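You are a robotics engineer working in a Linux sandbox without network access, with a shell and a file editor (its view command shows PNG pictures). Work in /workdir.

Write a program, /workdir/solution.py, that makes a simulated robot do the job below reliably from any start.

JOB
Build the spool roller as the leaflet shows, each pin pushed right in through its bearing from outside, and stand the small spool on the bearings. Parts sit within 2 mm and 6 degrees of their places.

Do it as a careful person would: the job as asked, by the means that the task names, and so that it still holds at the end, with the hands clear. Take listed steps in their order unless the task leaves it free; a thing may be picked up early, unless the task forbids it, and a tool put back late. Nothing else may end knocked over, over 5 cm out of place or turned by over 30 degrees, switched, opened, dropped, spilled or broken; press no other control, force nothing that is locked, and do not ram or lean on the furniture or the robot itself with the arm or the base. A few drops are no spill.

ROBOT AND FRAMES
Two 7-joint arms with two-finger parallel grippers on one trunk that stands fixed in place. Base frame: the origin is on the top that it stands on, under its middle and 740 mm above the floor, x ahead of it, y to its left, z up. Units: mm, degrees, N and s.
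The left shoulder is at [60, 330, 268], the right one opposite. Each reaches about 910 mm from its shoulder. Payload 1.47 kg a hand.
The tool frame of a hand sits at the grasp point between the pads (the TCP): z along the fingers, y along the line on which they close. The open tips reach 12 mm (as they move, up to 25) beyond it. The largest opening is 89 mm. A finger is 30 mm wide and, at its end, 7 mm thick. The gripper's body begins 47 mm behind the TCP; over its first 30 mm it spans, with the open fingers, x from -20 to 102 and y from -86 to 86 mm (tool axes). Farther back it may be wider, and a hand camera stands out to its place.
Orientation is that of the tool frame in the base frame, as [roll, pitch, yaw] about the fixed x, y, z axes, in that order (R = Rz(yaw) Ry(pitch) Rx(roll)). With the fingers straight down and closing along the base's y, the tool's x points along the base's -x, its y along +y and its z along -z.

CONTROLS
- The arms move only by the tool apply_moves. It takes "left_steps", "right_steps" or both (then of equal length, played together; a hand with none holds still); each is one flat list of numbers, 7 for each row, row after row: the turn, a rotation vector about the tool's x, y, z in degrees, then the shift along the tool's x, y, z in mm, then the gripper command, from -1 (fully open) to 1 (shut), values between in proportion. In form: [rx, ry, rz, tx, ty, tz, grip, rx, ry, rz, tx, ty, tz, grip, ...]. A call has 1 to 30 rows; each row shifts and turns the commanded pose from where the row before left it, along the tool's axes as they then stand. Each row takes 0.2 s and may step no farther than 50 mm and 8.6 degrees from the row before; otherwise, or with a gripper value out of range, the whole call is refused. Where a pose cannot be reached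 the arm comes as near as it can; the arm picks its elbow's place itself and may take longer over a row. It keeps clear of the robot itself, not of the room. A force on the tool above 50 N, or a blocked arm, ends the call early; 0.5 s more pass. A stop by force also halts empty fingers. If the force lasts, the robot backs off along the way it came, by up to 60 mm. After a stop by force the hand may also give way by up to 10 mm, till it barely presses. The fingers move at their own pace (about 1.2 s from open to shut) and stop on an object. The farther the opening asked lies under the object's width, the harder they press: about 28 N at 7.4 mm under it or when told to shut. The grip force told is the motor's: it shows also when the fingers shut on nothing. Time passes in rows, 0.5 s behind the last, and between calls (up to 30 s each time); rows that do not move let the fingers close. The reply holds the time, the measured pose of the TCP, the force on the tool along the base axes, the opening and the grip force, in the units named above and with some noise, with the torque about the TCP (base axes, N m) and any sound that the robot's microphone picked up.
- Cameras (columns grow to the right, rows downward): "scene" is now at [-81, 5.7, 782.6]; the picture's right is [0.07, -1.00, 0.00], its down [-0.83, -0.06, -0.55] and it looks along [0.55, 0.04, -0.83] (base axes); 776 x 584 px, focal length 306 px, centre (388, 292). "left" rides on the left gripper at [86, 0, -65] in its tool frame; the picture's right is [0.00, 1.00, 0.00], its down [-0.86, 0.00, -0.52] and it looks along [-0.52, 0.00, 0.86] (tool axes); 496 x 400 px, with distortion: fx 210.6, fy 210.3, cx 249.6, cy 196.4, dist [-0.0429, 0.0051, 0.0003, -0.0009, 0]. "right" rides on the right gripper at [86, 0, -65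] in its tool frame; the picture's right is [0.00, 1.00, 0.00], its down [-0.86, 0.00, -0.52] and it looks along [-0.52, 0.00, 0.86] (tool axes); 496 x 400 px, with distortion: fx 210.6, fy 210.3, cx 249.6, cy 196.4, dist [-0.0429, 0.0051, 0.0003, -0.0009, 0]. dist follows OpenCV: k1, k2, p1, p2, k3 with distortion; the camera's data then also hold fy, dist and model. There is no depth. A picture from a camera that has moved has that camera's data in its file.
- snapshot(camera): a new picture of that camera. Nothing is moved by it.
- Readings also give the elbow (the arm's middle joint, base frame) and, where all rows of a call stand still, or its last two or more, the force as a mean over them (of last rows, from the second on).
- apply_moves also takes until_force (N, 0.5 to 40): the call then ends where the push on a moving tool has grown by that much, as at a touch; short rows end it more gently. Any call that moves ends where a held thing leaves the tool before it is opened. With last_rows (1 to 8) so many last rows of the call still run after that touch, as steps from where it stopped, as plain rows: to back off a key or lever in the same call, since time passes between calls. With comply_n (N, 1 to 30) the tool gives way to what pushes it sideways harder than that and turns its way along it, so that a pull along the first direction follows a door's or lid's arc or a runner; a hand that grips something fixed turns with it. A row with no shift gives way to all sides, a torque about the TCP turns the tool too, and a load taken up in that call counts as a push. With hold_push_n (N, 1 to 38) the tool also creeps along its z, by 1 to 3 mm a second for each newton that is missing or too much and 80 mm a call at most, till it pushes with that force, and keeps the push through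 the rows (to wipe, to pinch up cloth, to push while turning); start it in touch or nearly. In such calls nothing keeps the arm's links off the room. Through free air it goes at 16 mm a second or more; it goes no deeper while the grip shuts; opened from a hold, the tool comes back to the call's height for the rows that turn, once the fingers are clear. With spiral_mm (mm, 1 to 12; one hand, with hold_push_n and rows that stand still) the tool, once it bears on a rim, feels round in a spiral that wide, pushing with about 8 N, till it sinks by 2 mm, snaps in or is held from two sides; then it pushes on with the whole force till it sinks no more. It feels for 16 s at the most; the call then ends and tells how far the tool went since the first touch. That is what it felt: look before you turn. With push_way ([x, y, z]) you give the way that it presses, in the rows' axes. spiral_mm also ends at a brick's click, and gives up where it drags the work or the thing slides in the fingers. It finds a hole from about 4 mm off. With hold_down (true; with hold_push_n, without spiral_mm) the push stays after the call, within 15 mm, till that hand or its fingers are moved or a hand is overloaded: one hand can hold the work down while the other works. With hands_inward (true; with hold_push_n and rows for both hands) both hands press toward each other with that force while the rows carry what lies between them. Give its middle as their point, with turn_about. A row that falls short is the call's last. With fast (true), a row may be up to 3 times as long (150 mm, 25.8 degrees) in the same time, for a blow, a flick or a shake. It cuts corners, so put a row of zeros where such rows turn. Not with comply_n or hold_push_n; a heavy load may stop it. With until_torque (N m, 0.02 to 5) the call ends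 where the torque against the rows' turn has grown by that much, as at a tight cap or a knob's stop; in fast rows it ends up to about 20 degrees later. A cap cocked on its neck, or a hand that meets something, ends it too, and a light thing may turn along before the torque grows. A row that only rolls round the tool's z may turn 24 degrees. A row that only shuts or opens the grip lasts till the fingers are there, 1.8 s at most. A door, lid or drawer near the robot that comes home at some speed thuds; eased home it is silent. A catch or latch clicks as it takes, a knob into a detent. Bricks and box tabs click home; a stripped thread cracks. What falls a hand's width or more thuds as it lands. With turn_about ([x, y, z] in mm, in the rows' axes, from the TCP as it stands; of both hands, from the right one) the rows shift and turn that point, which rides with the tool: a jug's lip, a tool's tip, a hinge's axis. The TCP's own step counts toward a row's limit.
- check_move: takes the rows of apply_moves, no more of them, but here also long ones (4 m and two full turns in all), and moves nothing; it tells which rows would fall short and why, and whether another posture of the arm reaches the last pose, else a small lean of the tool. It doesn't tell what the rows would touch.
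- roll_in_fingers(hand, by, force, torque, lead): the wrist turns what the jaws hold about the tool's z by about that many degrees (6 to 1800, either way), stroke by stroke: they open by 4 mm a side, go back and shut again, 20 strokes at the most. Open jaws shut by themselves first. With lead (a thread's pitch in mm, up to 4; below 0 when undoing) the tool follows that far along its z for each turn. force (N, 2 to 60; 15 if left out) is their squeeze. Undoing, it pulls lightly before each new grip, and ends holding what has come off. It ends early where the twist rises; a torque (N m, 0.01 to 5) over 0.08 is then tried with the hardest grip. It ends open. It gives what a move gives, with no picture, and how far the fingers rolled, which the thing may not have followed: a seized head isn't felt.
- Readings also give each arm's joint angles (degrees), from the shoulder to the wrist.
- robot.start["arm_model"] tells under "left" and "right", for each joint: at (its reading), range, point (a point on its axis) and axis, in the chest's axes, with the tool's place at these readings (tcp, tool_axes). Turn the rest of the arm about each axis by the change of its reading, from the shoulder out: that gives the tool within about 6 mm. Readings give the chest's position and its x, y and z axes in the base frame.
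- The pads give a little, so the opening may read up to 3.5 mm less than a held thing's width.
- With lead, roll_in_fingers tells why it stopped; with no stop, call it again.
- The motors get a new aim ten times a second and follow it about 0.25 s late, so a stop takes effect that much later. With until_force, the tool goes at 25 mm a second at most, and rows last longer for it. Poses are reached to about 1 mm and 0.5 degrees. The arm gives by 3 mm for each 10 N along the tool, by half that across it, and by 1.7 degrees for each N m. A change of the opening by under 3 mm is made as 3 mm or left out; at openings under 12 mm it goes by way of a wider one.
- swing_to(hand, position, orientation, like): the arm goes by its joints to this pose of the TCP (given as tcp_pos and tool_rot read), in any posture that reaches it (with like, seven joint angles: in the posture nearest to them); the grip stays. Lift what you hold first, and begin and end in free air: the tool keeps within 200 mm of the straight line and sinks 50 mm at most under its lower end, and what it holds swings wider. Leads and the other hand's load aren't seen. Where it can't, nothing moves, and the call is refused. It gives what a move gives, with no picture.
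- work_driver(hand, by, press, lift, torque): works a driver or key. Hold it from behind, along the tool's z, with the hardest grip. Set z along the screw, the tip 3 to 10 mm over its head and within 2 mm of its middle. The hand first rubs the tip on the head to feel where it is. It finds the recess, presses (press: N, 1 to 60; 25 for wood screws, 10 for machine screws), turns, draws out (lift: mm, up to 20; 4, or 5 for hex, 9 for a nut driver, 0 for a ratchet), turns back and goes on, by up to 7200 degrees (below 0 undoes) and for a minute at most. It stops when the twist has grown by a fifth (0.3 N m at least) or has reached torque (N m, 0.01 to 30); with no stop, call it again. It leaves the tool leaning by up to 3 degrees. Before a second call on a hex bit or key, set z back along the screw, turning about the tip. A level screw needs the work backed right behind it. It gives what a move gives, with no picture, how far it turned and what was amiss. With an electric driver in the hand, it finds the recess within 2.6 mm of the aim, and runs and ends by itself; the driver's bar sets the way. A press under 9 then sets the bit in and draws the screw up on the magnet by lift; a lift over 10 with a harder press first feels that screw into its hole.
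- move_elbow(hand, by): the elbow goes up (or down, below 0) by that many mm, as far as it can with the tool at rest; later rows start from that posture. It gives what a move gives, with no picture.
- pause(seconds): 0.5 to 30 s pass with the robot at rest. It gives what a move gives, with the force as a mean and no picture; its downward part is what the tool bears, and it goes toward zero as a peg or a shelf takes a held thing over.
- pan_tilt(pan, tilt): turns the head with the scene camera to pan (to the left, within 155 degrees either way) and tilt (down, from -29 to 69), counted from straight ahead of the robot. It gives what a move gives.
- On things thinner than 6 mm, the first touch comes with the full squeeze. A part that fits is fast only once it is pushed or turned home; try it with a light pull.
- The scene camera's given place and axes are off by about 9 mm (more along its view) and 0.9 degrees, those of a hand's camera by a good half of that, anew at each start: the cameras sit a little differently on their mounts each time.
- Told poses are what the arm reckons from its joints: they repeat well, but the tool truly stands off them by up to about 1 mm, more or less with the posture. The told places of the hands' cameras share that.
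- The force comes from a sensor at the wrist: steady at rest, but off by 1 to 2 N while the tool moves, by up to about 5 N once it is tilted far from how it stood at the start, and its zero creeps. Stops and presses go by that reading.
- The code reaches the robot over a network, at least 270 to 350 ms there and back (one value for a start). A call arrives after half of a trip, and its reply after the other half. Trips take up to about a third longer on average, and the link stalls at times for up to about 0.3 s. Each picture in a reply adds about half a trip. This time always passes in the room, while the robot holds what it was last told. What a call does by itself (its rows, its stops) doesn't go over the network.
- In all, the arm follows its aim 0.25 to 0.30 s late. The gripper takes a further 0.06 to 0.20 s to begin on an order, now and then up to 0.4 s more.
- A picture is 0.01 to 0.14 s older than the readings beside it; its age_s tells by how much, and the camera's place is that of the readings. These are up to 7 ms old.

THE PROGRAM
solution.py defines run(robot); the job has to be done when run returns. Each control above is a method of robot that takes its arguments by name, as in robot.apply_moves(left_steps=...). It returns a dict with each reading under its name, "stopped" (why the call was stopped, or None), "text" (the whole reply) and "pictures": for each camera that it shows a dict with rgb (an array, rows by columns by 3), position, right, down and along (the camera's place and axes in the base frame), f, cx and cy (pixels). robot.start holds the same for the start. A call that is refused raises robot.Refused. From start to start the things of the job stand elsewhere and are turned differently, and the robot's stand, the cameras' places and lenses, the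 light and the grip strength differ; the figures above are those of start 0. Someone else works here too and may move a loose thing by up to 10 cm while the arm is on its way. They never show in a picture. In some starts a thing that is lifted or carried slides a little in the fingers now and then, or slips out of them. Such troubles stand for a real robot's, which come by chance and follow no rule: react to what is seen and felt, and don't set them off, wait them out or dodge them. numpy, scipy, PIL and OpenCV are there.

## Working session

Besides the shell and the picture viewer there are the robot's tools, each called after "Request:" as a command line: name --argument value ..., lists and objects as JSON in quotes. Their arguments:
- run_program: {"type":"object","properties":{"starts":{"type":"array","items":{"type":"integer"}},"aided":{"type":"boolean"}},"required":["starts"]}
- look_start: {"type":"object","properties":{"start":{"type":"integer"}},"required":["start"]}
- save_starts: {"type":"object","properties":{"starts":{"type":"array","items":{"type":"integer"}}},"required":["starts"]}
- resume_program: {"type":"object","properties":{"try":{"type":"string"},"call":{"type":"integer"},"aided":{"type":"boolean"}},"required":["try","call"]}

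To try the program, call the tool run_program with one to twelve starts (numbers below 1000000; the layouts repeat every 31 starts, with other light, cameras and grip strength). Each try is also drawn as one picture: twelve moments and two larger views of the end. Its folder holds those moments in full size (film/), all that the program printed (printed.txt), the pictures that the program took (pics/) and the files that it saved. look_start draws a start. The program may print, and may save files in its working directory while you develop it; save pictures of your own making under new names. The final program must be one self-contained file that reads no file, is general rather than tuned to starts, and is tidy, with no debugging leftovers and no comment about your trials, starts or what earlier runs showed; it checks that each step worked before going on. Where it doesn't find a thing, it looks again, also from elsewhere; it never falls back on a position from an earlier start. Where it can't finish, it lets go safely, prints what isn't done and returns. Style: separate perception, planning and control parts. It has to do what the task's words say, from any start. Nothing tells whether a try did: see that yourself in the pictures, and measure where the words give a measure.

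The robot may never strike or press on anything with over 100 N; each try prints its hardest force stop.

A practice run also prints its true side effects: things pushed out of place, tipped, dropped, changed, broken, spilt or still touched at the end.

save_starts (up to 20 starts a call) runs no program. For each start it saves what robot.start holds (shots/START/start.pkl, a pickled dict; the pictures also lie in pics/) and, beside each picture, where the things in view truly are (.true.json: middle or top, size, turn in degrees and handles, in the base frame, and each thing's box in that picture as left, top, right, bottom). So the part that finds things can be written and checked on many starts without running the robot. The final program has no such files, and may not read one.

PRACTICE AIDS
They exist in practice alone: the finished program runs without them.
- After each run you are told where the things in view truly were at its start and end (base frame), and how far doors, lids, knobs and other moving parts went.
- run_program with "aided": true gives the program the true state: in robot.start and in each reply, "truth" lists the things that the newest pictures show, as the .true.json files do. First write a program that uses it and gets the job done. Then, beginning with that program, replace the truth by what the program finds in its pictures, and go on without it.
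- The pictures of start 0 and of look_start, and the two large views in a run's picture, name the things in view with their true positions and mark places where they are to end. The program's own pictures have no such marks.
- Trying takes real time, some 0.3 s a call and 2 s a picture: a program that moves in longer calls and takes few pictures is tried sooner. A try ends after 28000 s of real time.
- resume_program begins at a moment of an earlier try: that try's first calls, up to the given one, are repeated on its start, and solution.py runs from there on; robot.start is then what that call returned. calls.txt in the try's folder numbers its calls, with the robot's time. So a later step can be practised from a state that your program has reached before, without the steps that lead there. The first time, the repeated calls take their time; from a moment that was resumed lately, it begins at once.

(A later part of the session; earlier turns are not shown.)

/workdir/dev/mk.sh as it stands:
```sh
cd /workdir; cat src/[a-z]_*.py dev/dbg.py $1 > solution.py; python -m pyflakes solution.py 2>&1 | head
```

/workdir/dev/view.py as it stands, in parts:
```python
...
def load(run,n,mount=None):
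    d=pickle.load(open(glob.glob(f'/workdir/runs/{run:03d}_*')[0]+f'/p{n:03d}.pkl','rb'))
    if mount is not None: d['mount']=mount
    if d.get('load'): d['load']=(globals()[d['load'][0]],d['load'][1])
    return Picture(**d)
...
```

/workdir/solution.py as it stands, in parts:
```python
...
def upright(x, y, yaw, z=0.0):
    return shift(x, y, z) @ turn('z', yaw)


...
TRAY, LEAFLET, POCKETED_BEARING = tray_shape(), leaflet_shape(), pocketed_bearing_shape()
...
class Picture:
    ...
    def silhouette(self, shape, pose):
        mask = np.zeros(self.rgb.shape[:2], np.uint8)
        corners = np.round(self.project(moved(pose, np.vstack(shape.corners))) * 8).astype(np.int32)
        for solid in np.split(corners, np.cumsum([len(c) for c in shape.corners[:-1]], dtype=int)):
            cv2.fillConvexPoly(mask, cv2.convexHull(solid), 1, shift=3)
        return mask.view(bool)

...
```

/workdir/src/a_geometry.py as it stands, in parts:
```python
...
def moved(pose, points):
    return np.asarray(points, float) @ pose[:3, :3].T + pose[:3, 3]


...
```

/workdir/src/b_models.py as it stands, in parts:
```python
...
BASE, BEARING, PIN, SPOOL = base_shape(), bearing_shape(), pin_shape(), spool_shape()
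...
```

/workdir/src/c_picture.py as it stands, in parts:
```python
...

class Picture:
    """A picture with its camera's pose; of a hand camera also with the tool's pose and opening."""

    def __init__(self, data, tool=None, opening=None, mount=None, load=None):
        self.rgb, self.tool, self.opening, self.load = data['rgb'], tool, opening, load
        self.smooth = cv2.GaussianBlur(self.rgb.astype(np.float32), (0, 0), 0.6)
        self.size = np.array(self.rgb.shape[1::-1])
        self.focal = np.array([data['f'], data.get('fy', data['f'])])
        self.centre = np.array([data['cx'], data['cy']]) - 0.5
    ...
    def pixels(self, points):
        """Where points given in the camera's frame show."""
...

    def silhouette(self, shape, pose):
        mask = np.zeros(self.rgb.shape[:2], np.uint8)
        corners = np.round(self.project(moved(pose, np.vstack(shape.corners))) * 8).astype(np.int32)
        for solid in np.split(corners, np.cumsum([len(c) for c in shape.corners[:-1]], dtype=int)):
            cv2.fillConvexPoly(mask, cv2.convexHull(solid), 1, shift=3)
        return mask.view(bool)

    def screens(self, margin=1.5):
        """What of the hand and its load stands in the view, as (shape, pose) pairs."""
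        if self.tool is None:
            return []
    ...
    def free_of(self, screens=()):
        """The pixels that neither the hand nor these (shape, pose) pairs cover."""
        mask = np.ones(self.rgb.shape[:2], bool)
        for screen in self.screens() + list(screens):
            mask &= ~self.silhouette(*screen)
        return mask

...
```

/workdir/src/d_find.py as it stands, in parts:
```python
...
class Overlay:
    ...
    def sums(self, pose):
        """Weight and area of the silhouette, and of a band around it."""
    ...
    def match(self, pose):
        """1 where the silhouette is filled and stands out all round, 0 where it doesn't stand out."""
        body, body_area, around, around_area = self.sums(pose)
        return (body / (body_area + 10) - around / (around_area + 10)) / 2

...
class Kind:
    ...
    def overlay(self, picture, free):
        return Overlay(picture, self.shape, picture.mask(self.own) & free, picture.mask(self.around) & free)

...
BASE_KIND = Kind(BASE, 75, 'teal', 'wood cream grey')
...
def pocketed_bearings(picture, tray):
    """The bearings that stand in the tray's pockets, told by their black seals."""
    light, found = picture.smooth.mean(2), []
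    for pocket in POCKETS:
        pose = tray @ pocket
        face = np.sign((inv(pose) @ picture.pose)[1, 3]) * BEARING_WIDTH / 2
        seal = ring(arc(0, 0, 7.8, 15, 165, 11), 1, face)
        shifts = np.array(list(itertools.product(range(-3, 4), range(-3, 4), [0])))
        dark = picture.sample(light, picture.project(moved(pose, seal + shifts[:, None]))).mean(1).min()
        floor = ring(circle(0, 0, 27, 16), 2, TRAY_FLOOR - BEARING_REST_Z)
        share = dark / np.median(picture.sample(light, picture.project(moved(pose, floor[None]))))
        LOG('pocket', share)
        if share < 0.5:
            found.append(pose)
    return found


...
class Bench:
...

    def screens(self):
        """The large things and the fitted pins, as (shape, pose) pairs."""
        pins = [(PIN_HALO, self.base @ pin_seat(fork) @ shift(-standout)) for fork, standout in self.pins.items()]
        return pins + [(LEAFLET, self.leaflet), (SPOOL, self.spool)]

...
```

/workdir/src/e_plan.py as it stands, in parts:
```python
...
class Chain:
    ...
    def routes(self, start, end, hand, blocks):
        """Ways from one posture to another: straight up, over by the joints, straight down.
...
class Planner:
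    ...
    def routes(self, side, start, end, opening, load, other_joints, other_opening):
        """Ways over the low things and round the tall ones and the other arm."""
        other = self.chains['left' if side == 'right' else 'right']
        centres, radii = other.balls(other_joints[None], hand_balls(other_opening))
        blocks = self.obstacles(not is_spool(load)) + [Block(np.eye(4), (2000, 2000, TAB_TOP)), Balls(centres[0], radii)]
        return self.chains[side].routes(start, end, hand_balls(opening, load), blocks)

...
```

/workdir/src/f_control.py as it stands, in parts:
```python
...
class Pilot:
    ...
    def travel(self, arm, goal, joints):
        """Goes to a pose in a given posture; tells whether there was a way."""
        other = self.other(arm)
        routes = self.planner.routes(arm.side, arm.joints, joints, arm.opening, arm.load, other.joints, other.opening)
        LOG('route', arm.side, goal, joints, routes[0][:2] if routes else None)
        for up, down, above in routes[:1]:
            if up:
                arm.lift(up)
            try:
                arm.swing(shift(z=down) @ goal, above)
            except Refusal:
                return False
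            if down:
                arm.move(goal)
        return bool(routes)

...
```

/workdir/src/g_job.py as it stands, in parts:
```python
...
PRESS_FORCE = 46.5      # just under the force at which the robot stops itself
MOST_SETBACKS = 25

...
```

Request:
run_program --starts '[21]'

```text
start 21: the program ran to its end; ended at 644 s after 355 calls; force stops 0; side effects: sr bearing1 is still touched; picture: runs/026_start21/film.png
truly, at the start (base frame, mm): roller base middle [513.0, -58.0, 22.0], turned 69.0 degrees; skate bearing middle [399.0, -402.0, 21.0], turned 92.0 degrees; axle pin middle [494.0, -399.0, 11.0], turned 92.0 degrees; skate bearing middle [397.0, -346.0, 21.0], turned 92.0 degrees; axle pin middle [492.0, -343.0, 11.0], turned 92.0 degrees; skate bearing middle [395.0, -290.0, 21.0], turned 92.0 degrees; axle pin middle [480.0, -287.0, 11.0], turned 92.0 degrees; skate bearing middle [393.0, -234.0, 21.0], turned 92.0 degrees; axle pin middle [478.0, -231.0, 11.0], turned 92.0 degrees; small spool middle [462.0, 244.0, 76.0], turned 111.0 degrees; leaflet middle [194.0, -47.0, 133.0], turned 96.0 degrees; roller parts tray middle [446.0, -317.0, 9.0], turned 92.0 degrees; small spool tray middle [462.0, 244.0, 8.0], turned 111.0 degrees
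truly, at the end (base frame, mm): roller base middle [513.0, -59.0, 22.0], turned -15.0 degrees; skate bearing middle [399.0, -402.0, 21.0], turned 92.0 degrees; axle pin middle [494.0, -399.0, 11.0], turned 92.0 degrees; skate bearing middle [546.0, -89.0, 76.0], turned 165.0 degrees; axle pin middle [492.0, -343.0, 11.0], turned 92.0 degrees; skate bearing middle [480.0, -28.0, 25.0], turned -15.0 degrees; axle pin middle [480.0, -287.0, 11.0], turned 92.0 degrees; skate bearing middle [469.0, -69.0, 25.0], turned -15.0 degrees; axle pin middle [478.0, -231.0, 11.0], turned 92.0 degrees; small spool middle [462.0, 244.0, 76.0], turned 111.0 degrees; roller parts tray middle [446.0, -317.0, 9.0], turned 92.0 degrees; leaflet middle [194.0, -47.0, 133.0], turned 96.0 degrees; small spool tray middle [462.0, 244.0, 8.0], turned 111.0 degrees
1)] t 576.6 call 320
   [p62] route right [545.55 -88.76 102.31  23.37 178.45   0.05] [  26.45   22.16   -0.    109.63    0.02   48.16 -138.65] (np.int64(40), np.int64(40))
   [p63] BASE_KIND 0.83 0.00 [513.63 -58.69   0.06  -0.05  -0.22 -14.93]
Setback: the base is not where it was.
== recover [] t 586.0 call 325
== inspect [] t 586.0 call 325
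   [p63] route right [483.35 -50.42 115.   178.48 -23.37  -0.  ] [ 33.47  15.15   0.   117.54   0.01  47.3   48.38] (np.int64(40), np.int64(40))
   [p64] BASE_KIND 0.80 0.98 [512.03 -58.17  -0.26   0.03  -0.06 -14.86]
   [p64] teal in slot (-1, -1) 0.00
   [p64] teal in slot (-1, 1) 0.00
   [p64] teal in slot (1, -1) 1.00
   [p64] teal in slot (1, 1) 1.00
== fit_bearing [(1, -1)] t 595.3 call 330
   [p64] route right [545.24 -88.75 102.26  23.27 178.42   0.05] [  26.46   22.1     0.01  109.75   -0.01   48.08 -138.67] (np.int64(40), np.int64(40))
   [p65] BASE_KIND 0.85 0.00 [513.52 -59.17   0.2   -0.04  -0.27 -14.93]
Setback: the base is not where it was.
== recover [] t 605.0 call 335
== inspect [] t 605.0 call 335
   [p65] route right [483.03 -50.47 115.   178.49 -23.28  -0.  ] [ 33.49  15.11   0.   117.61   0.01  47.28  48.34] (np.int64(40), np.int64(40))
   [p66] BASE_KIND 0.81 0.98 [512.22 -58.28  -0.07   0.04   0.06 -14.93]
   [p66] teal in slot (-1, -1) 0.00
   [p66] teal in slot (-1, 1) 0.00
   [p66] teal in slot (1, -1) 1.00
   [p66] teal in slot (1, 1) 1.00
== fit_bearing [(1, -1)] t 614.6 call 340
   [p66] route right [ 545.51  -88.92  102.38  -23.38 -178.41   -0.06] [  26.45   22.18   -0.03  109.58    0.11   48.26 -138.73] (np.int64(40), np.int64(40))
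   [p67] BASE_KIND 0.83 0.00 [513.71 -58.79   0.09   0.04  -0.2  -14.9 ]
Setback: the base is not where it was.
== recover [] t 624.1 call 345
== inspect [] t 624.1 call 345
   [p67] route right [483.23 -50.55 115.   178.47 -23.39  -0.  ] [ 33.47  15.13   0.   117.58   0.01  47.29  48.39] (np.int64(40), np.int64(40))
   [p68] BASE_KIND 0.81 0.98 [512.21 -58.19  -0.15   0.02  -0.04 -14.82]
   [p68] teal in slot (-1, -1) 0.01
   [p68] teal in slot (-1, 1) 0.00
   [p68] teal in slot (1, -1) 1.00
   [p68] teal in slot (1, 1) 1.00
== fit_bearing [(1, -1)] t 633.5 call 350
   [p68] route right [545.47 -88.74 102.37  23.21 178.46   0.03] [  26.46   22.14    0.01  109.66   -0.     48.15 -138.72] (np.int64(40), np.int64(40))
   [p69] BASE_KIND 0.80 0.00 [513.75 -58.82   0.29  -0.01  -0.23 -14.95]
Setback: the base is not where it was.
Not done: too much went wrong.
```

```bash
cd /workdir && rm -f .gitignore; sed -i 's/; python -m pyflakes.*$/; python -c "import ast;ast.parse(open(\\"solution.py\\").read())"/' dev/mk.sh; head -75 runs/026_start21/printed.txt | cut -c1-170; cat > /tmp/v.py <<'E'
exec(open('/workdir/dev/view.py').read())
p=load(26,69);m=p.silhouette(LEAFLET,upright(194,-47,96));print(m.mean())
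E
python /tmp/v.py
```

```text
   [p1] leaflet 0.86 [210.83 -29.     0.     0.     0.    97.02]
== survey [['leaflet', 'base', 'spool', 'tray']] t 0.0 call 0
   [p1] route left [540. 380. 340. 180.   0.   0.] [-5.98  0.77 -0.02 97.66  0.   81.57 -5.98] (np.int64(0), np.int64(0))
   [p1] route right [ 440. -380.  340.  180.    0.    0.] [ -7.45 -18.46   0.01 117.25   0.01  81.2   -7.45] (np.int64(0), np.int64(0))
   [p2] leaflet 0.88 [210.83 -28.54   0.     0.     0.    96.11]
   [p2] base 0.94 [528.12 -37.66   0.     0.     0.    69.55]
   [p2] spool 0.74 [475.75 262.    75.5    0.     0.   110.16]
   [p2] tray 0.93 [ 464.06 -295.62    0.      0.      0.     92.84]
== inspect [] t 12.7 call 5
   [p2] route right [517.64 -65.77 115.   147.85 102.66   0.  ] [ 30.03  18.7    0.01 112.43   0.    48.87 -39.52] (np.int64(0), np.int64(0))
   [p2] mount 0.96 [ 6.38 -4.72 -0.13  0.23 -0.18  0.39]
   [p3] BASE_KIND 0.77 1.00 [512.94 -58.67   0.11  -0.01   0.15  69.23]
   [p3] route right [502.31 -86.72 115.   148.14 102.25   0.  ] [ 28.84  14.72   0.01 118.15   0.    47.12 -40.39] (np.int64(0), np.int64(0))
   [p4] BASE_KIND 0.78 0.99 [513.   -58.54   0.14   0.07   0.08  69.23]
   [p4] teal in slot (-1, -1) 1.00
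   [p4] teal in slot (-1, 1) 1.00
   [p4] teal in slot (1, -1) 1.00
   [p4] teal in slot (1, 1) 0.98
   [p4] work pose -inf 30.00 [513.   -58.54   0.     0.     0.   -15.  ]
== move_base [[-84.2253745580084]] t 23.2 call 11
   [p4] route right [ 513.08  -58.55   97.14 -148.09 -102.21    0.12] [ 30.97  20.4   -0.02 113.23   0.1   46.44 -38.36] (np.int64(0), np.int64(40))
   [p5] BASE_KIND 0.76 0.99 [512.98 -58.48   0.32   0.05   0.22  69.24]
== inspect [] t 47.9 call 26
   [p5] route right [483.36 -50.7  115.   178.48 -23.34  -0.  ] [ 33.45  15.13   0.   117.58   0.01  47.29  48.33] (np.int64(40), np.int64(0))
   [p6] BASE_KIND 0.80 0.99 [512.2  -58.29  -0.1    0.04   0.   -14.9 ]
   [p6] teal in slot (-1, -1) 1.00
   [p6] teal in slot (-1, 1) 1.00
   [p6] teal in slot (1, -1) 1.00
   [p6] teal in slot (1, 1) 1.00
== fit_bearing [(-1, -1)] t 51.9 call 30
== fetch_bearing [] t 51.9 call 30
   [p6] route right [ 458.87 -316.15  200.    179.94    4.46    0.  ] [  2.03 -11.55   0.01 134.07   0.01  57.47  -0.81] (np.int64(0), np.int64(0))
   [p7] TRAY_KIND 0.96 0.98 [ 445.66 -316.45    0.42    0.18    0.27   92.19]
   [p7] pocket 0.32
   [p7] pocket 0.35
   [p7] pocket 0.34
   [p7] pocket 0.34
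   [p7] route right [ 392.48 -234.42   97.5   124.82  129.69    0.  ] [ 16.08 -10.65   0.02 152.48   0.01  38.17 -76.11] (np.int64(0), np.int64(40))
   [p8] bearing 0.81 [ 0.36 -0.63  0.    0.    0.   -0.08]
   [p8] route right [ 468.15  -68.34  102.4  -178.44   23.33    0.01] [ 32.71  12.7   -0.02 123.41   0.06  43.86  47.53] (np.int64(40), np.int64(40))
   [p9] BASE_KIND 0.87 1.00 [512.38 -58.38  -0.09   0.1    0.06 -14.85]
   [p10] BASE_KIND 0.87 0.99 [512.48 -58.36   0.29   0.15  -0.03 -14.84]
   [p10] bearing in 0 [ 0.18 -0.12 -6.67 -0.05  0.09  0.16]
== inspect [] t 93.0 call 56
   [p10] route right [483.48 -50.68 115.   178.49 -23.24  -0.  ] [ 33.44  15.15   0.   117.55   0.01  47.3   48.26] (np.int64(0), np.int64(0))
   [p11] BASE_KIND 0.78 0.98 [512.24 -58.35  -0.14  -0.05  -0.01 -14.96]
   [p11] teal in slot (-1, -1) 0.00
   [p11] teal in slot (-1, 1) 1.00
   [p11] teal in slot (1, -1) 1.00
   [p11] teal in slot (1, 1) 1.00
== fit_bearing [(-1, 1)] t 95.6 call 59
== fetch_bearing [] t 95.6 call 59
   [p11] route right [ 455.65 -316.06  200.    179.97    3.44    0.  ] [  2.06 -12.18   0.01 134.68   0.01  57.49  -0.14] (np.int64(0), np.int64(0))
   [p12] TRAY_KIND 0.98 0.97 [ 445.29 -316.21    0.55    0.24    0.42   92.11]
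   [p12] pocket 0.57
   [p12] pocket 0.33
   [p12] pocket 0.34
   [p12] pocket 0.35
   [p12] route right [ 394.29 -290.07   97.5   124.91  129.6     0.  ] [  6.86 -12.48   0.02 154.26   0.01  38.21 -85.26] (np.int64(0), np.int64(40))
   [p13] bearing 0.72 [-0.35 -1.08  0.    0.    0.   -0.2 ]
   [p13] route right [479.   -27.69 102.33 178.42 -23.42   0.02] [ 35.83  17.96   0.03 115.89  -0.06  46.17  50.85] (np.int64(40), np.int64(40))
   [p14] BASE_KIND 0.83 0.98 [512.45 -58.44  -0.12  -0.12   0.06 -14.83]
   [p15] BASE_KIND 0.86 0.98 [512.43 -58.43  -0.18  -0.08   0.03 -14.84]
   [p15] bearing in 0 [ 0.44 -0.33 -6.9   0.18  0.02 -0.04]
== inspect [] t 137.7 call 85
   [p15] route right [483.43 -50.74 115.   178.49 -23.25  -0.  ] [ 33.44  15.14   0.   117.57   0.01  47.29  48.27] (np.int64(0), np.int64(0))
   [p16] BASE_KIND 0.80 0.98 [512.16 -58.21  -0.27   0.02   0.02 -14.87]
   [p16] teal in slot (-1, -1) 0.00
   [p16] teal in slot (-1, 1) 0.00
   [p16] teal in slot (1, -1) 1.00
   [p16] teal in slot (1, 1) 1.00
== fit_bearing [(1, -1)] t 140.3 call 88
== fetch_bearing [] t 140.3 call 88
   [p16] route right [ 455.28 -315.84  200.    179.97    3.32    0.  ] [  2.09 -12.25   0.01 134.75   0.01  57.49  -0.02] (np.int64(0), np.int64(0))
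   [p17] TRAY_KIND 0.98 0.98 [ 445.3  -316.27    0.49    0.22    0.39   92.16]
0.0
```

View /workdir/runs/026_start21/film.png

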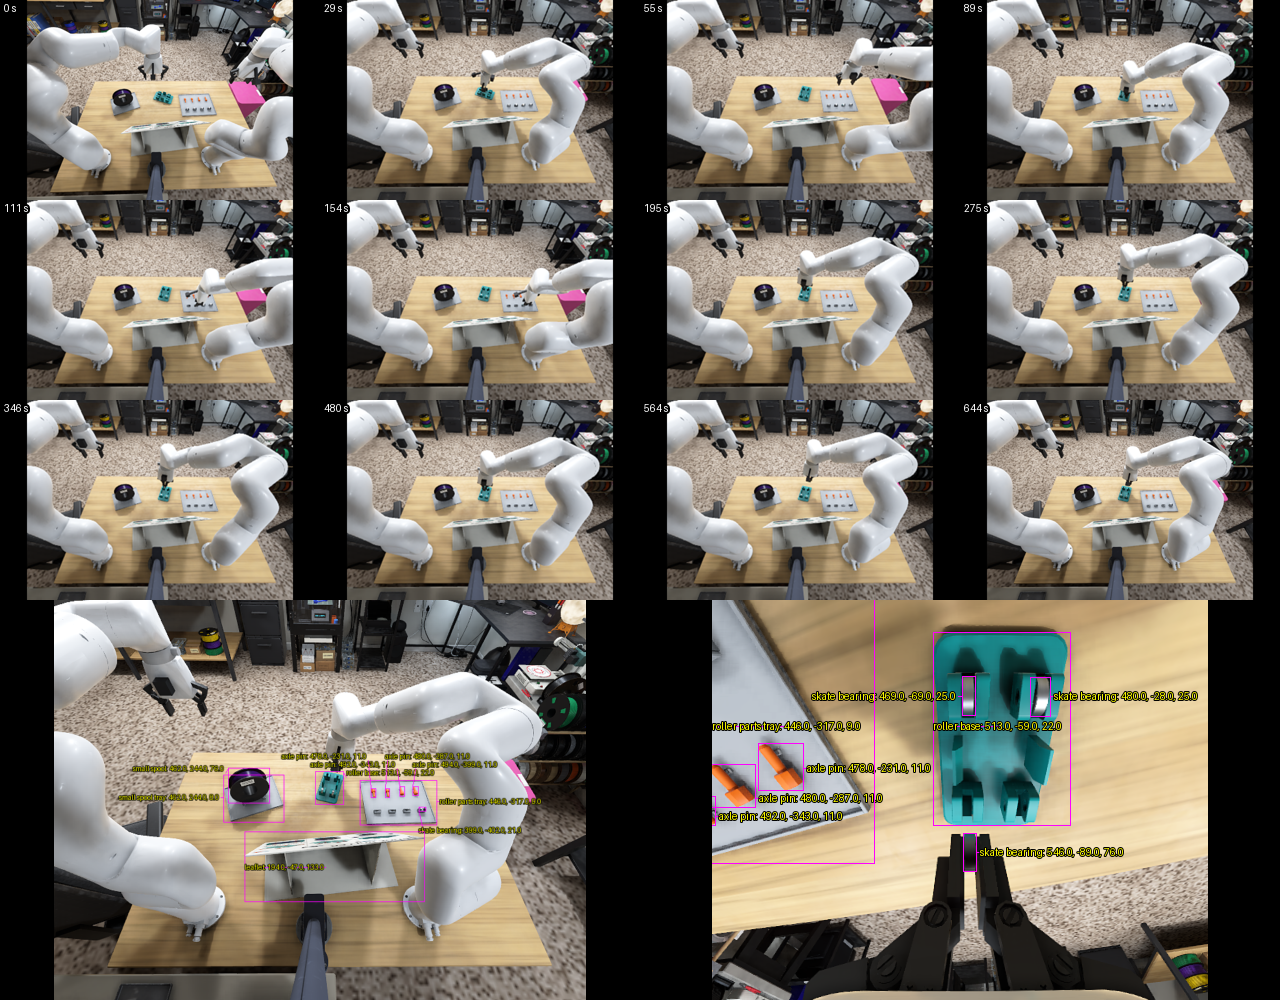

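```bash
cd /workdir && cat > /tmp/v.py <<'E'
exec(open('/workdir/dev/view.py').read())
p=load(26,69)
print(p.silhouette(LEAFLET,upright(195.6,-49.5,96.1)).mean(),p.silhouette(SPOOL,upright(460.5,241,110,75.5)).mean(),p.free_of().mean(),[p.silhouette(*s).mean() for s in p.screens()])
B=upright(513.75,-58.8,-14.95)
o=BASE_KIND.overlay(p,p.free_of());print(o.match(B),o.sums(B))
for dx in range(-3,4): print(p.silhouette(LEAFLET,upright(195.6+dx,-49.5,96.1)).mean(),p.silhouette(SPOOL,upright(460.5+dx,241,110,75.5)).mean())
E
python /tmp/v.py
```

```text
0.0 1.0 0.7932711693548387 [np.float64(0.20579637096774195), np.float64(0.0027268145161290325)]
0.9456024875931942 [19952.0, 21936.0, -5585.0, 5677.0]
0.0 1.0
0.0 1.0
0.0 1.0
0.0 1.0
0.0 1.0
0.0 1.0
0.0 1.0
```

```bash
cd /workdir && python - <<'E'
s=open('src/c_picture.py').read()
a=s.index("    def silhouette(");b=s.index("    def screens(")
s=s[:a]+'''    def silhouette(self, shape, pose):
        mask, view = np.zeros(self.rgb.shape[:2], np.uint8), inv(self.pose) @ pose
        solids = [before_camera(moved(view, solid)) for solid in shape.corners]
        corners = np.round(self.pixels(np.vstack(solids)) * 8).astype(np.int32)
        for solid in np.split(corners, np.cumsum([len(solid) for solid in solids[:-1]], dtype=int)):
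            if len(solid):
                cv2.fillConvexPoly(mask, cv2.convexHull(solid), 1, shift=3)
        return mask.view(bool)

'''+s[b:]
s=s.replace('''class Picture:''','''def before_camera(corners, near=15.0):
    """The corners of that part of a convex solid which lies in front of the camera."""
    if corners[:, 2].min() > near:
        return corners
    front, behind = corners[corners[:, 2] > near][:, None], corners[corners[:, 2] <= near]
    cuts = front + (behind - front) * (front[..., 2:] - near) / (front[..., 2:] - behind[:, 2:])
    return np.vstack([front[:, 0], cuts.reshape(-1, 3)])


class Picture:''')
open('src/c_picture.py','w').write(s)
s=open('src/d_find.py').read()
s=s.replace("if share < 0.5:\n            found","if share < 0.46:\n            found")
open('src/d_find.py','w').write(s)
s=open('src/f_control.py').read()
s=s.replace("routes[0][:2] if routes else None","np.array(routes[0][:2]) if routes else None")
open('src/f_control.py','w').write(s)
E
sed -i 's/^MOST_SETBACKS = 25/MOST_SETBACKS = 4/' src/g_job.py; python /tmp/v.py | head -2; sh dev/mk.sh
```

```text
0.0 0.0 0.7932711693548387 [np.float64(0.20579637096774195), np.float64(0.0027268145161290325)]
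0.9456024875931942 [19952.0, 21936.0, -5585.0, 5677.0]
```

Request:
run_program --starts '[21]'

```text
start 21: the program ran to its end; ended at 707 s after 413 calls; force stops 2, the hardest at 50 N; side effects: none; picture: runs/027_start21/film.png
truly, at the start (base frame, mm): roller base middle [513.0, -58.0, 22.0], turned 69.0 degrees; skate bearing middle [399.0, -402.0, 21.0], turned 92.0 degrees; axle pin middle [494.0, -399.0, 11.0], turned 92.0 degrees; skate bearing middle [397.0, -346.0, 21.0], turned 92.0 degrees; axle pin middle [492.0, -343.0, 11.0], turned 92.0 degrees; skate bearing middle [395.0, -290.0, 21.0], turned 92.0 degrees; axle pin middle [480.0, -287.0, 11.0], turned 92.0 degrees; skate bearing middle [393.0, -234.0, 21.0], turned 92.0 degrees; axle pin middle [478.0, -231.0, 11.0], turned 92.0 degrees; small spool middle [462.0, 244.0, 76.0], turned 111.0 degrees; leaflet middle [194.0, -47.0, 133.0], turned 96.0 degrees; roller parts tray middle [446.0, -317.0, 9.0], turned 92.0 degrees; small spool tray middle [462.0, 244.0, 8.0], turned 111.0 degrees
truly, at the end (base frame, mm): roller base middle [514.0, -54.0, 22.0], turned 163.0 degrees; skate bearing middle [470.0, -62.0, 26.0], turned -17.0 degrees; axle pin middle [484.0, -16.0, 26.0], turned -17.0 degrees; skate bearing middle [482.0, -23.0, 26.0], turned -17.0 degrees; axle pin middle [467.0, -70.0, 26.0], turned 163.0 degrees; skate bearing middle [546.0, -86.0, 25.0], turned 163.0 degrees; axle pin middle [561.0, -39.0, 26.0], turned 163.0 degrees; skate bearing middle [558.0, -46.0, 26.0], turned 163.0 degrees; axle pin middle [544.0, -93.0, 26.0], turned -17.0 degrees; small spool middle [514.0, -54.0, 96.0], turned -17.0 degrees; roller parts tray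 middle [445.0, -317.0, 9.0], turned 92.0 degrees; small spool tray middle [461.0, 245.0, 8.0], turned 111.0 degrees
1] press 2.64 13.56 [-40.13 -61.59  26.05] [-39.75  45.96  26.41]
   [p51] press 5.90 10.78 [-39.7  -59.71  25.81] [-39.57  45.08  26.41]
   [p51] press 9.52 10.51 [-39.54 -59.56  25.6 ] [-39.47  44.95  26.33]
   [p51] press 12.40 9.99 [-39.74 -59.13  23.85] [-39.49  44.85  26.29]
   [p51] press 13.30 5.35 [-40.01 -55.93  25.38] [-38.69  43.42  26.15]
   [p51] press 16.75 4.42 [-39.21 -55.12  25.01] [-38.6   43.29  26.13]
   [p51] press 19.13 3.06 [-39.57 -53.86  25.33] [-38.63  43.2   26.1 ]
   [p51] press 23.64 2.98 [-39.41 -53.78  25.46] [-38.65  43.2   26.06]
   [p51] press 25.13 -1.95 [-39.31 -51.06  26.42] [-38.96  40.99  26.12]
   [p51] press 28.73 -1.94 [-39.32 -51.09  26.28] [-38.89  40.96  26.04]
   [p51] press 34.99 -2.09 [-39.18 -51.01  26.11] [-38.79  40.9   26.  ]
== inspect [] t 655.6 call 387
   [p51] route left [440. 380. 340. 180.   0.   0.] [ -7.55 -18.47  -0.01 117.27  -0.    81.2   -7.54] [0 0]
   [p51] route right [487.13 -40.12 115.   177.83 -27.83  -0.  ] [ 34.2   16.64   0.   115.42   0.01  47.94  51.97] [0 0]
   [p52] BASE_KIND 0.77 0.93 [513.41 -53.21  -0.18  -0.03  -0.01 -17.08]
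   [p52] teal in slot (-1, -1) 0.00
   [p52] teal in slot (-1, 1) 0.01
   [p52] teal in slot (1, -1) 0.00
   [p52] teal in slot (1, 1) 0.00
   [p52] standout (-1, -1) 0.75 0.83 [-0.14 -0.02 -0.03  3.76 -0.16 -0.01]
   [p52] standout (-1, 1) 0.00 0.82 [ 0.04  0.06  0.06 -9.84  0.02  0.82]
   [p52] standout (1, -1) 0.25 0.83 [-0.57 -0.12  0.02  9.37  0.14  0.16]
   [p52] standout (1, 1) 0.00 0.88 [-0.04  0.3   0.18 -7.96 -0.38 -0.13]
== stand_spool [] t 662.2 call 391
== fetch_spool [] t 662.2 call 391
   [p52] route right [ 540. -380.  340.  180.    0.    0.] [-5.86  0.79 -0.04 97.63  0.   81.58 -5.91] [0 0]
   [p52] route left [457.37 244.2  222.5   96.42 152.     0.  ] [ 12.15 -11.58  -0.01 130.25  -0.    61.33 127.39] [0 0]
   [p53] SPOOL_KIND 0.71 0.84 [463.13 243.76  74.28  -0.17  -0.25 111.55]
   [p53] route left [542.75  42.47 188.21 177.98 -26.72   0.02] [30.75 19.38 -0.03 98.57  0.03 62.03 13.65] [ 0 40]
   [p54] BASE_KIND 0.76 0.93 [513.46 -54.48  -0.88  -0.01   0.01 -17.25]
   [p54] held spool 0.79 [ 0.25  0.59  1.4   0.21 -0.   -0.1 ]
   [p54] spool down [ 0.11 -0.53 -0.93  0.01  0.    0.05] [ 0.2  0.7 -1.4]
   [p55] BASE_KIND 0.79 0.94 [513.04 -54.88  -1.51  -0.33   0.   -17.14]
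   [p55] spool 0.96 0.93 [0.28 0.31 0.71 0.28 0.05 0.42]
   [p55] route left [440. 380. 340. 180.   0.   0.] [ -7.55 -18.47  -0.01 117.27  -0.    81.2   -7.54] [0 0]
```

```bash
cd /workdir && mkdir -p bak && cp -r src bak/src_027 && grep -v -e route -e 'teal in' -e BASE_KIND -e TRAY_KIND runs/027_start21/printed.txt | awk '/fetch_pin/{f=1} f' | head -120 | cut -c1-150; grep pocket runs/027_start21/printed.txt | awk '{printf "%s ",$3}'
```

```text
== fetch_pin [] t 246.7 call 149
   [p28] pin 0.83 [ 487.11 -343.16   11.5     0.      0.      1.91]
   [p28] pin 0.86 [ 489.01 -398.64   11.5     0.      0.      0.  ]
   [p28] pin 0.86 [ 481.59 -230.77   11.5    -0.     -0.   -176.59]
   [p28] pin 0.87 [ 483.35 -286.99   11.5     0.      0.    180.  ]
   [p28] pin fit 0.85 [ 484.2  -287.1    11.5    -0.     -0.   -177.83]
== fit_pin [(-1, -1)] t 263.6 call 158
   [p30] held pin 0.72 [ 1.75  0.18 -0.03 -0.   -4.85 -0.34]
   [p30] pin in 0 0 10.25 [ 8.47  0.22  0.33  0.05 -0.21  0.05] [-0.02 -0.32 -0.2 ]
   [p30] press 0.86 18.48 [-39.11 -64.07  25.67] [-39.56  34.41  26.15]
   [p30] press 2.19 13.11 [-40.15 -61.44  25.76] [-39.35  31.67  26.46]
   [p30] press 3.99 10.13 [-39.75 -59.72  25.62] [-39.45  30.41  25.82]
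   [p30] press 6.85 8.93 [-39.97 -58.6   25.54] [-39.48  30.32  25.78]
   [p30] press 11.46 8.42 [-40.11 -58.45  25.43] [-39.44  29.97  25.8 ]
   [p30] press 14.65 5.70 [-39.53 -56.14  25.19] [-39.23  29.55  25.92]
   [p30] press 16.68 2.93 [-39.66 -54.27  25.25] [-38.75  28.67  25.58]
   [p30] press 20.89 2.21 [-39.91 -53.78  25.47] [-38.63  28.44  25.5 ]
   [p30] press 20.15 -2.67 [-39.5  -50.92  25.93] [-38.44  26.41  25.77]
   [p30] press 23.89 -2.79 [-39.5  -50.86  25.89] [-38.43  26.35  25.69]
   [p30] press 29.86 -2.81 [-39.43 -50.81  25.92] [-38.4   26.39  25.75]
== inspect [] t 319.6 call 191
   [p31] standout (-1, -1) 0.50 0.91 [ -0.19  -0.02   0.01 -10.57   0.22  -0.12]
   [p32] pin 0.86 [ 485.19 -342.9    11.5     0.      0.      1.91]
   [p32] pin 0.84 [ 487.75 -398.35   11.5     0.      0.      1.51]
   [p32] pin 0.80 [ 481.01 -230.8    11.5    -0.     -0.   -173.95]
== fetch_pin [] t 331.5 call 198
   [p33] pin 0.79 [ 484.23 -231.19   11.5     0.      0.    180.  ]
   [p33] pin 0.84 [ 489.66 -399.18   11.5     0.      0.      3.41]
   [p33] pin 0.82 [ 487.9  -342.99   11.5     0.      0.      1.91]
   [p33] pin fit 0.85 [ 488.61 -399.17   11.5     0.      0.      2.25]
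== fit_pin [(1, -1)] t 350.4 call 207
   [p35] held pin 0.76 [ 1.24  0.02  0.22 -0.   -5.19 -0.56]
   [p35] pin in 0 0 10.92 [10.17 -0.35  0.02 -0.1   0.15  0.37] [-0.06 -0.53  0.1 ]
   [p35] press 1.02 16.99 [ 39.96 -63.94  27.21] [42.11 33.03 25.43]
   [p35] press 2.72 11.77 [ 40.07 -61.14  25.76] [41.54 30.62 25.89]
   [p35] press 5.01 10.75 [ 40.46 -60.75  25.33] [40.76 30.   25.75]
   [p35] press 7.81 9.98 [ 40.89 -59.97  25.03] [40.61 30.01 25.77]
   [p35] press 11.68 9.66 [ 40.87 -59.88  24.92] [40.69 29.78 25.7 ]
   [p35] press 15.07 9.54 [ 40.79 -59.79  24.95] [40.79 29.75 25.62]
   [p35] press 18.75 9.15 [ 41.18 -59.44  24.97] [40.86 29.71 25.64]
   [p35] press 19.38 4.78 [ 41.35 -55.77  25.86] [41.52 29.02 25.86]
   [p35] press 22.74 4.61 [ 41.36 -55.65  25.59] [41.57 28.96 25.88]
   [p35] press 26.29 4.45 [ 40.96 -55.57  25.28] [41.54 28.87 25.84]
   [p35] press 29.09 4.42 [ 40.94 -55.42  25.25] [41.54 29.   25.86]
   [p35] press 31.03 1.61 [ 40.94 -52.64  25.41] [41.6  28.97 25.78]
   [p35] press 35.25 1.38 [ 41.09 -52.4   25.3 ] [41.59 28.98 25.85]
   stop 240 stopped in row 3 (right hand): the force on the tool passed its limit at 50 N (the readings are from after the stop); the commanded pose i
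Setback: the hands were stopped: stopped in row 3 (right hand): the force on the tool passed its limit at 50 N (the readings are from after the stop);
== recover [] t 408.3 call 242
== inspect [] t 408.3 call 242
   [p36] standout (-1, -1) 0.25 0.92 [-0.28 -0.04 -0.   -9.63  0.21 -0.14]
   [p36] standout (1, -1) -0.25 0.75 [-0.15  0.07  0.02 -2.58 -0.12 -0.12]
   [p37] pin 0.86 [ 485.98 -343.01   11.5     0.      0.      1.15]
   [p37] pin 0.82 [ 481.23 -231.09   11.5    -0.     -0.   -176.98]
== fetch_pin [] t 422.1 call 250
   [p37] mount 0.64 [ 2.62  0.05 -6.33 -0.5   0.01  0.14]
   [p38] mount 0.95 [ 1.06 -0.57 -4.92  0.13  0.08  0.08]
   [p39] pin 0.80 [ 486.62 -342.84   11.5     0.      0.     -2.28]
   [p39] pin 0.87 [ 481.57 -231.42   11.5    -0.     -0.   -179.25]
   [p39] pin fit 0.82 [ 482.69 -231.61   11.5    -0.     -0.   -177.94]
== fit_pin [(-1, 1)] t 438.2 call 260
   [p41] held pin 0.80 [ 2.31 -0.04 -0.71  0.   -4.    0.07]
   [p41] pin in 0 0 11.50 [11.63  0.16 -0.03 -0.12  0.02  0.09] [-0.25  0.86  0.5 ]
   [p41] press 0.95 16.08 [-39.72  63.59  26.57] [-40.56 -46.78  25.18]
   [p41] press 1.45 11.57 [-39.85  61.92  25.33] [-40.67 -43.93  25.95]
   [p41] press 5.79 10.70 [-39.56  61.48  25.51] [-40.05 -43.5   25.17]
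   [p41] press 9.85 10.23 [-38.97  61.59  25.94] [-39.26 -42.93  25.39]
   [p41] press 14.52 9.99 [-39.07  61.51  26.07] [-39.27 -42.77  25.45]
   [p41] press 18.53 9.61 [-38.64  61.79  24.7 ] [-39.11 -42.1   25.13]
   [p41] press 19.70 5.57 [-38.72  59.71  26.16] [-39.89 -40.14  25.34]
   [p41] press 24.69 5.11 [-38.48  59.49  26.18] [-39.75 -39.89  25.32]
   [p41] press 27.01 2.99 [-38.76  58.82  25.95] [-39.3  -38.45  25.38]
   [p41] press 31.72 2.81 [-38.66  58.79  25.78] [-39.27 -38.3   25.3 ]
   [p41] press 36.16 2.82 [-38.59  58.96  25.4 ] [-39.15 -38.14  25.22]
   [p41] press 40.66 2.35 [-38.57  59.27  25.3 ] [-38.74 -37.36  25.34]
   [p41] press 41.07 2.12 [-38.92  59.29  25.26] [-38.61 -37.12  25.27]
   stop 292 stopped in row 2 (right hand): the force on the tool passed its limit at 50 N (the readings are from after the stop); the commanded pose i
Setback: the hands were stopped: stopped in row 2 (right hand): the force on the tool passed its limit at 50 N (the readings are from after the stop);
== recover [] t 494.3 call 294
== inspect [] t 494.3 call 294
   [p42] standout (-1, -1) 0.75 0.93 [-0.17  0.06  0.08 -8.79  0.26 -0.17]
   [p42] standout (-1, 1) 0.00 0.98 [-0.17  0.03 -0.    4.93  0.52  0.79]
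   [p42] standout (1, -1) 1.00 0.71 [-1.   -0.11  0.04 -9.58  0.08  0.38]
== press_again [(1, -1)] t 500.9 call 298
   [p43] press 0.75 5.24 [ 40.04 -52.35  25.67] [39.65 32.89 25.41]
   [p43] press 1.63 -0.53 [ 40.09 -49.09  25.65] [40.22 30.38 26.39]
   [p43] press 5.15 -1.04 [ 40.31 -49.14  25.64] [41.11 29.82 26.45]
   [p43] press 9.78 -1.48 [ 40.36 -48.89  25.57] [41.11 29.63 26.42]
== inspect [] t 529.4 call 313
   [p44] standout (-1, -1) 0.25 0.91 [-0.16  0.05  0.04 -8.99  0.12 -0.17]
   [p44] standout (-1, 1) 0.25 0.88 [-0.36 -0.02  0.07  5.97  0.07  0.09]
   [p44] standout (1, -1) 0.25 0.83 [ -0.36  -0.14  -0.   -11.41  -0.13   0.27]
   [p45] pin 0.84 [ 484.94 -342.64   11.5     0.      0.      1.91]
== move_base [(180, -180)] t 540.4 call 320
== inspect [] t 568.4 call 335
   [p47] standout (-1, 1) -0.50 0.77 [ 0.09 -0.05 -0.06 -7.98 -0.28  0.21]
   [p47] standout (1, -1) -0.25 0.93 [-0.33  0.05 -0.02  7.94 -0.08  0.04]
   [p47] standout (1, 1) -1.00 0.73 [ 1.33 -0.25 -0.19 -8.09  0.01 -0.05]
   [p48] pin 0.85 [ 486.43 -342.76   11.5     0.      0.      1.91]
== fetch_pin [] t 578.2 call 342
   [p49] pin 0.87 [ 487.79 -343.05   11.5     0.      0.      1.15]
   [p49] pin fit 0.89 [ 486.65 -343.02   11.5     0.      0.      2.09]
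== fit_pin [(-1, -1)] t 597.9 call 352
   [p51] held pin 0.73 [ 1.71  0.19 -0.41  0.   -4.78 -0.61]
   [p51] pin in 0 0 10.93 [ 8.76  0.46  0.26 -0.03  0.15  0.32] [-0.38 -0.12  0.  ]
   [p51] press 1.02 18.61 [-40.25 -63.8   26.09] [-39.94  48.81  26.25]
   [p51] press 2.64 13.56 [-40.13 -61.59  26.05] [-39.75  45.96  26.41]
   [p51] press 5.90 10.78 [-39.7  -59.71  25.81] [-39.57  45.08  26.41]
   [p51] press 9.52 10.51 [-39.54 -59.56  25.6 ] [-39.47  44.95  26.33]
   [p51] press 12.40 9.99 [-39.74 -59.13  23.85] [-39.49  44.85  26.29]
   [p51] press 13.30 5.35 [-40.01 -55.93  25.38] [-38.69  43.42  26.15]
   [p51] press 16.75 4.42 [-39.21 -55.12  25.01] [-38.6   43.29  26.13]
   [p51] press 19.13 3.06 [-39.57 -53.86  25.33] [-38.63  43.2   26.1 ]
   [p51] press 23.64 2.98 [-39.41 -53.78  25.46] [-38.65  43.2   26.06]
   [p51] press 25.13 -1.95 [-39.31 -51.06  26.42] [-38.96  40.99  26.12]
   [p51] press 28.73 -1.94 [-39.32 -51.09  26.28] [-38.89  40.96  26.04]
   [p51] press 34.99 -2.09 [-39.18 -51.01  26.11] [-38.79  40.9   26.  ]
== inspect [] t 655.6 call 387
   [p52] standout (-1, -1) 0.75 0.83 [-0.14 -0.02 -0.03  3.76 -0.16 -0.01]
   [p52] standout (-1, 1) 0.00 0.82 [ 0.04  0.06  0.06 -9.84  0.02  0.82]
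0.38 0.32 0.32 0.33 0.62 0.33 0.32 0.34 0.59 0.59 0.34 0.33 0.62 0.61 0.59 0.31 
```

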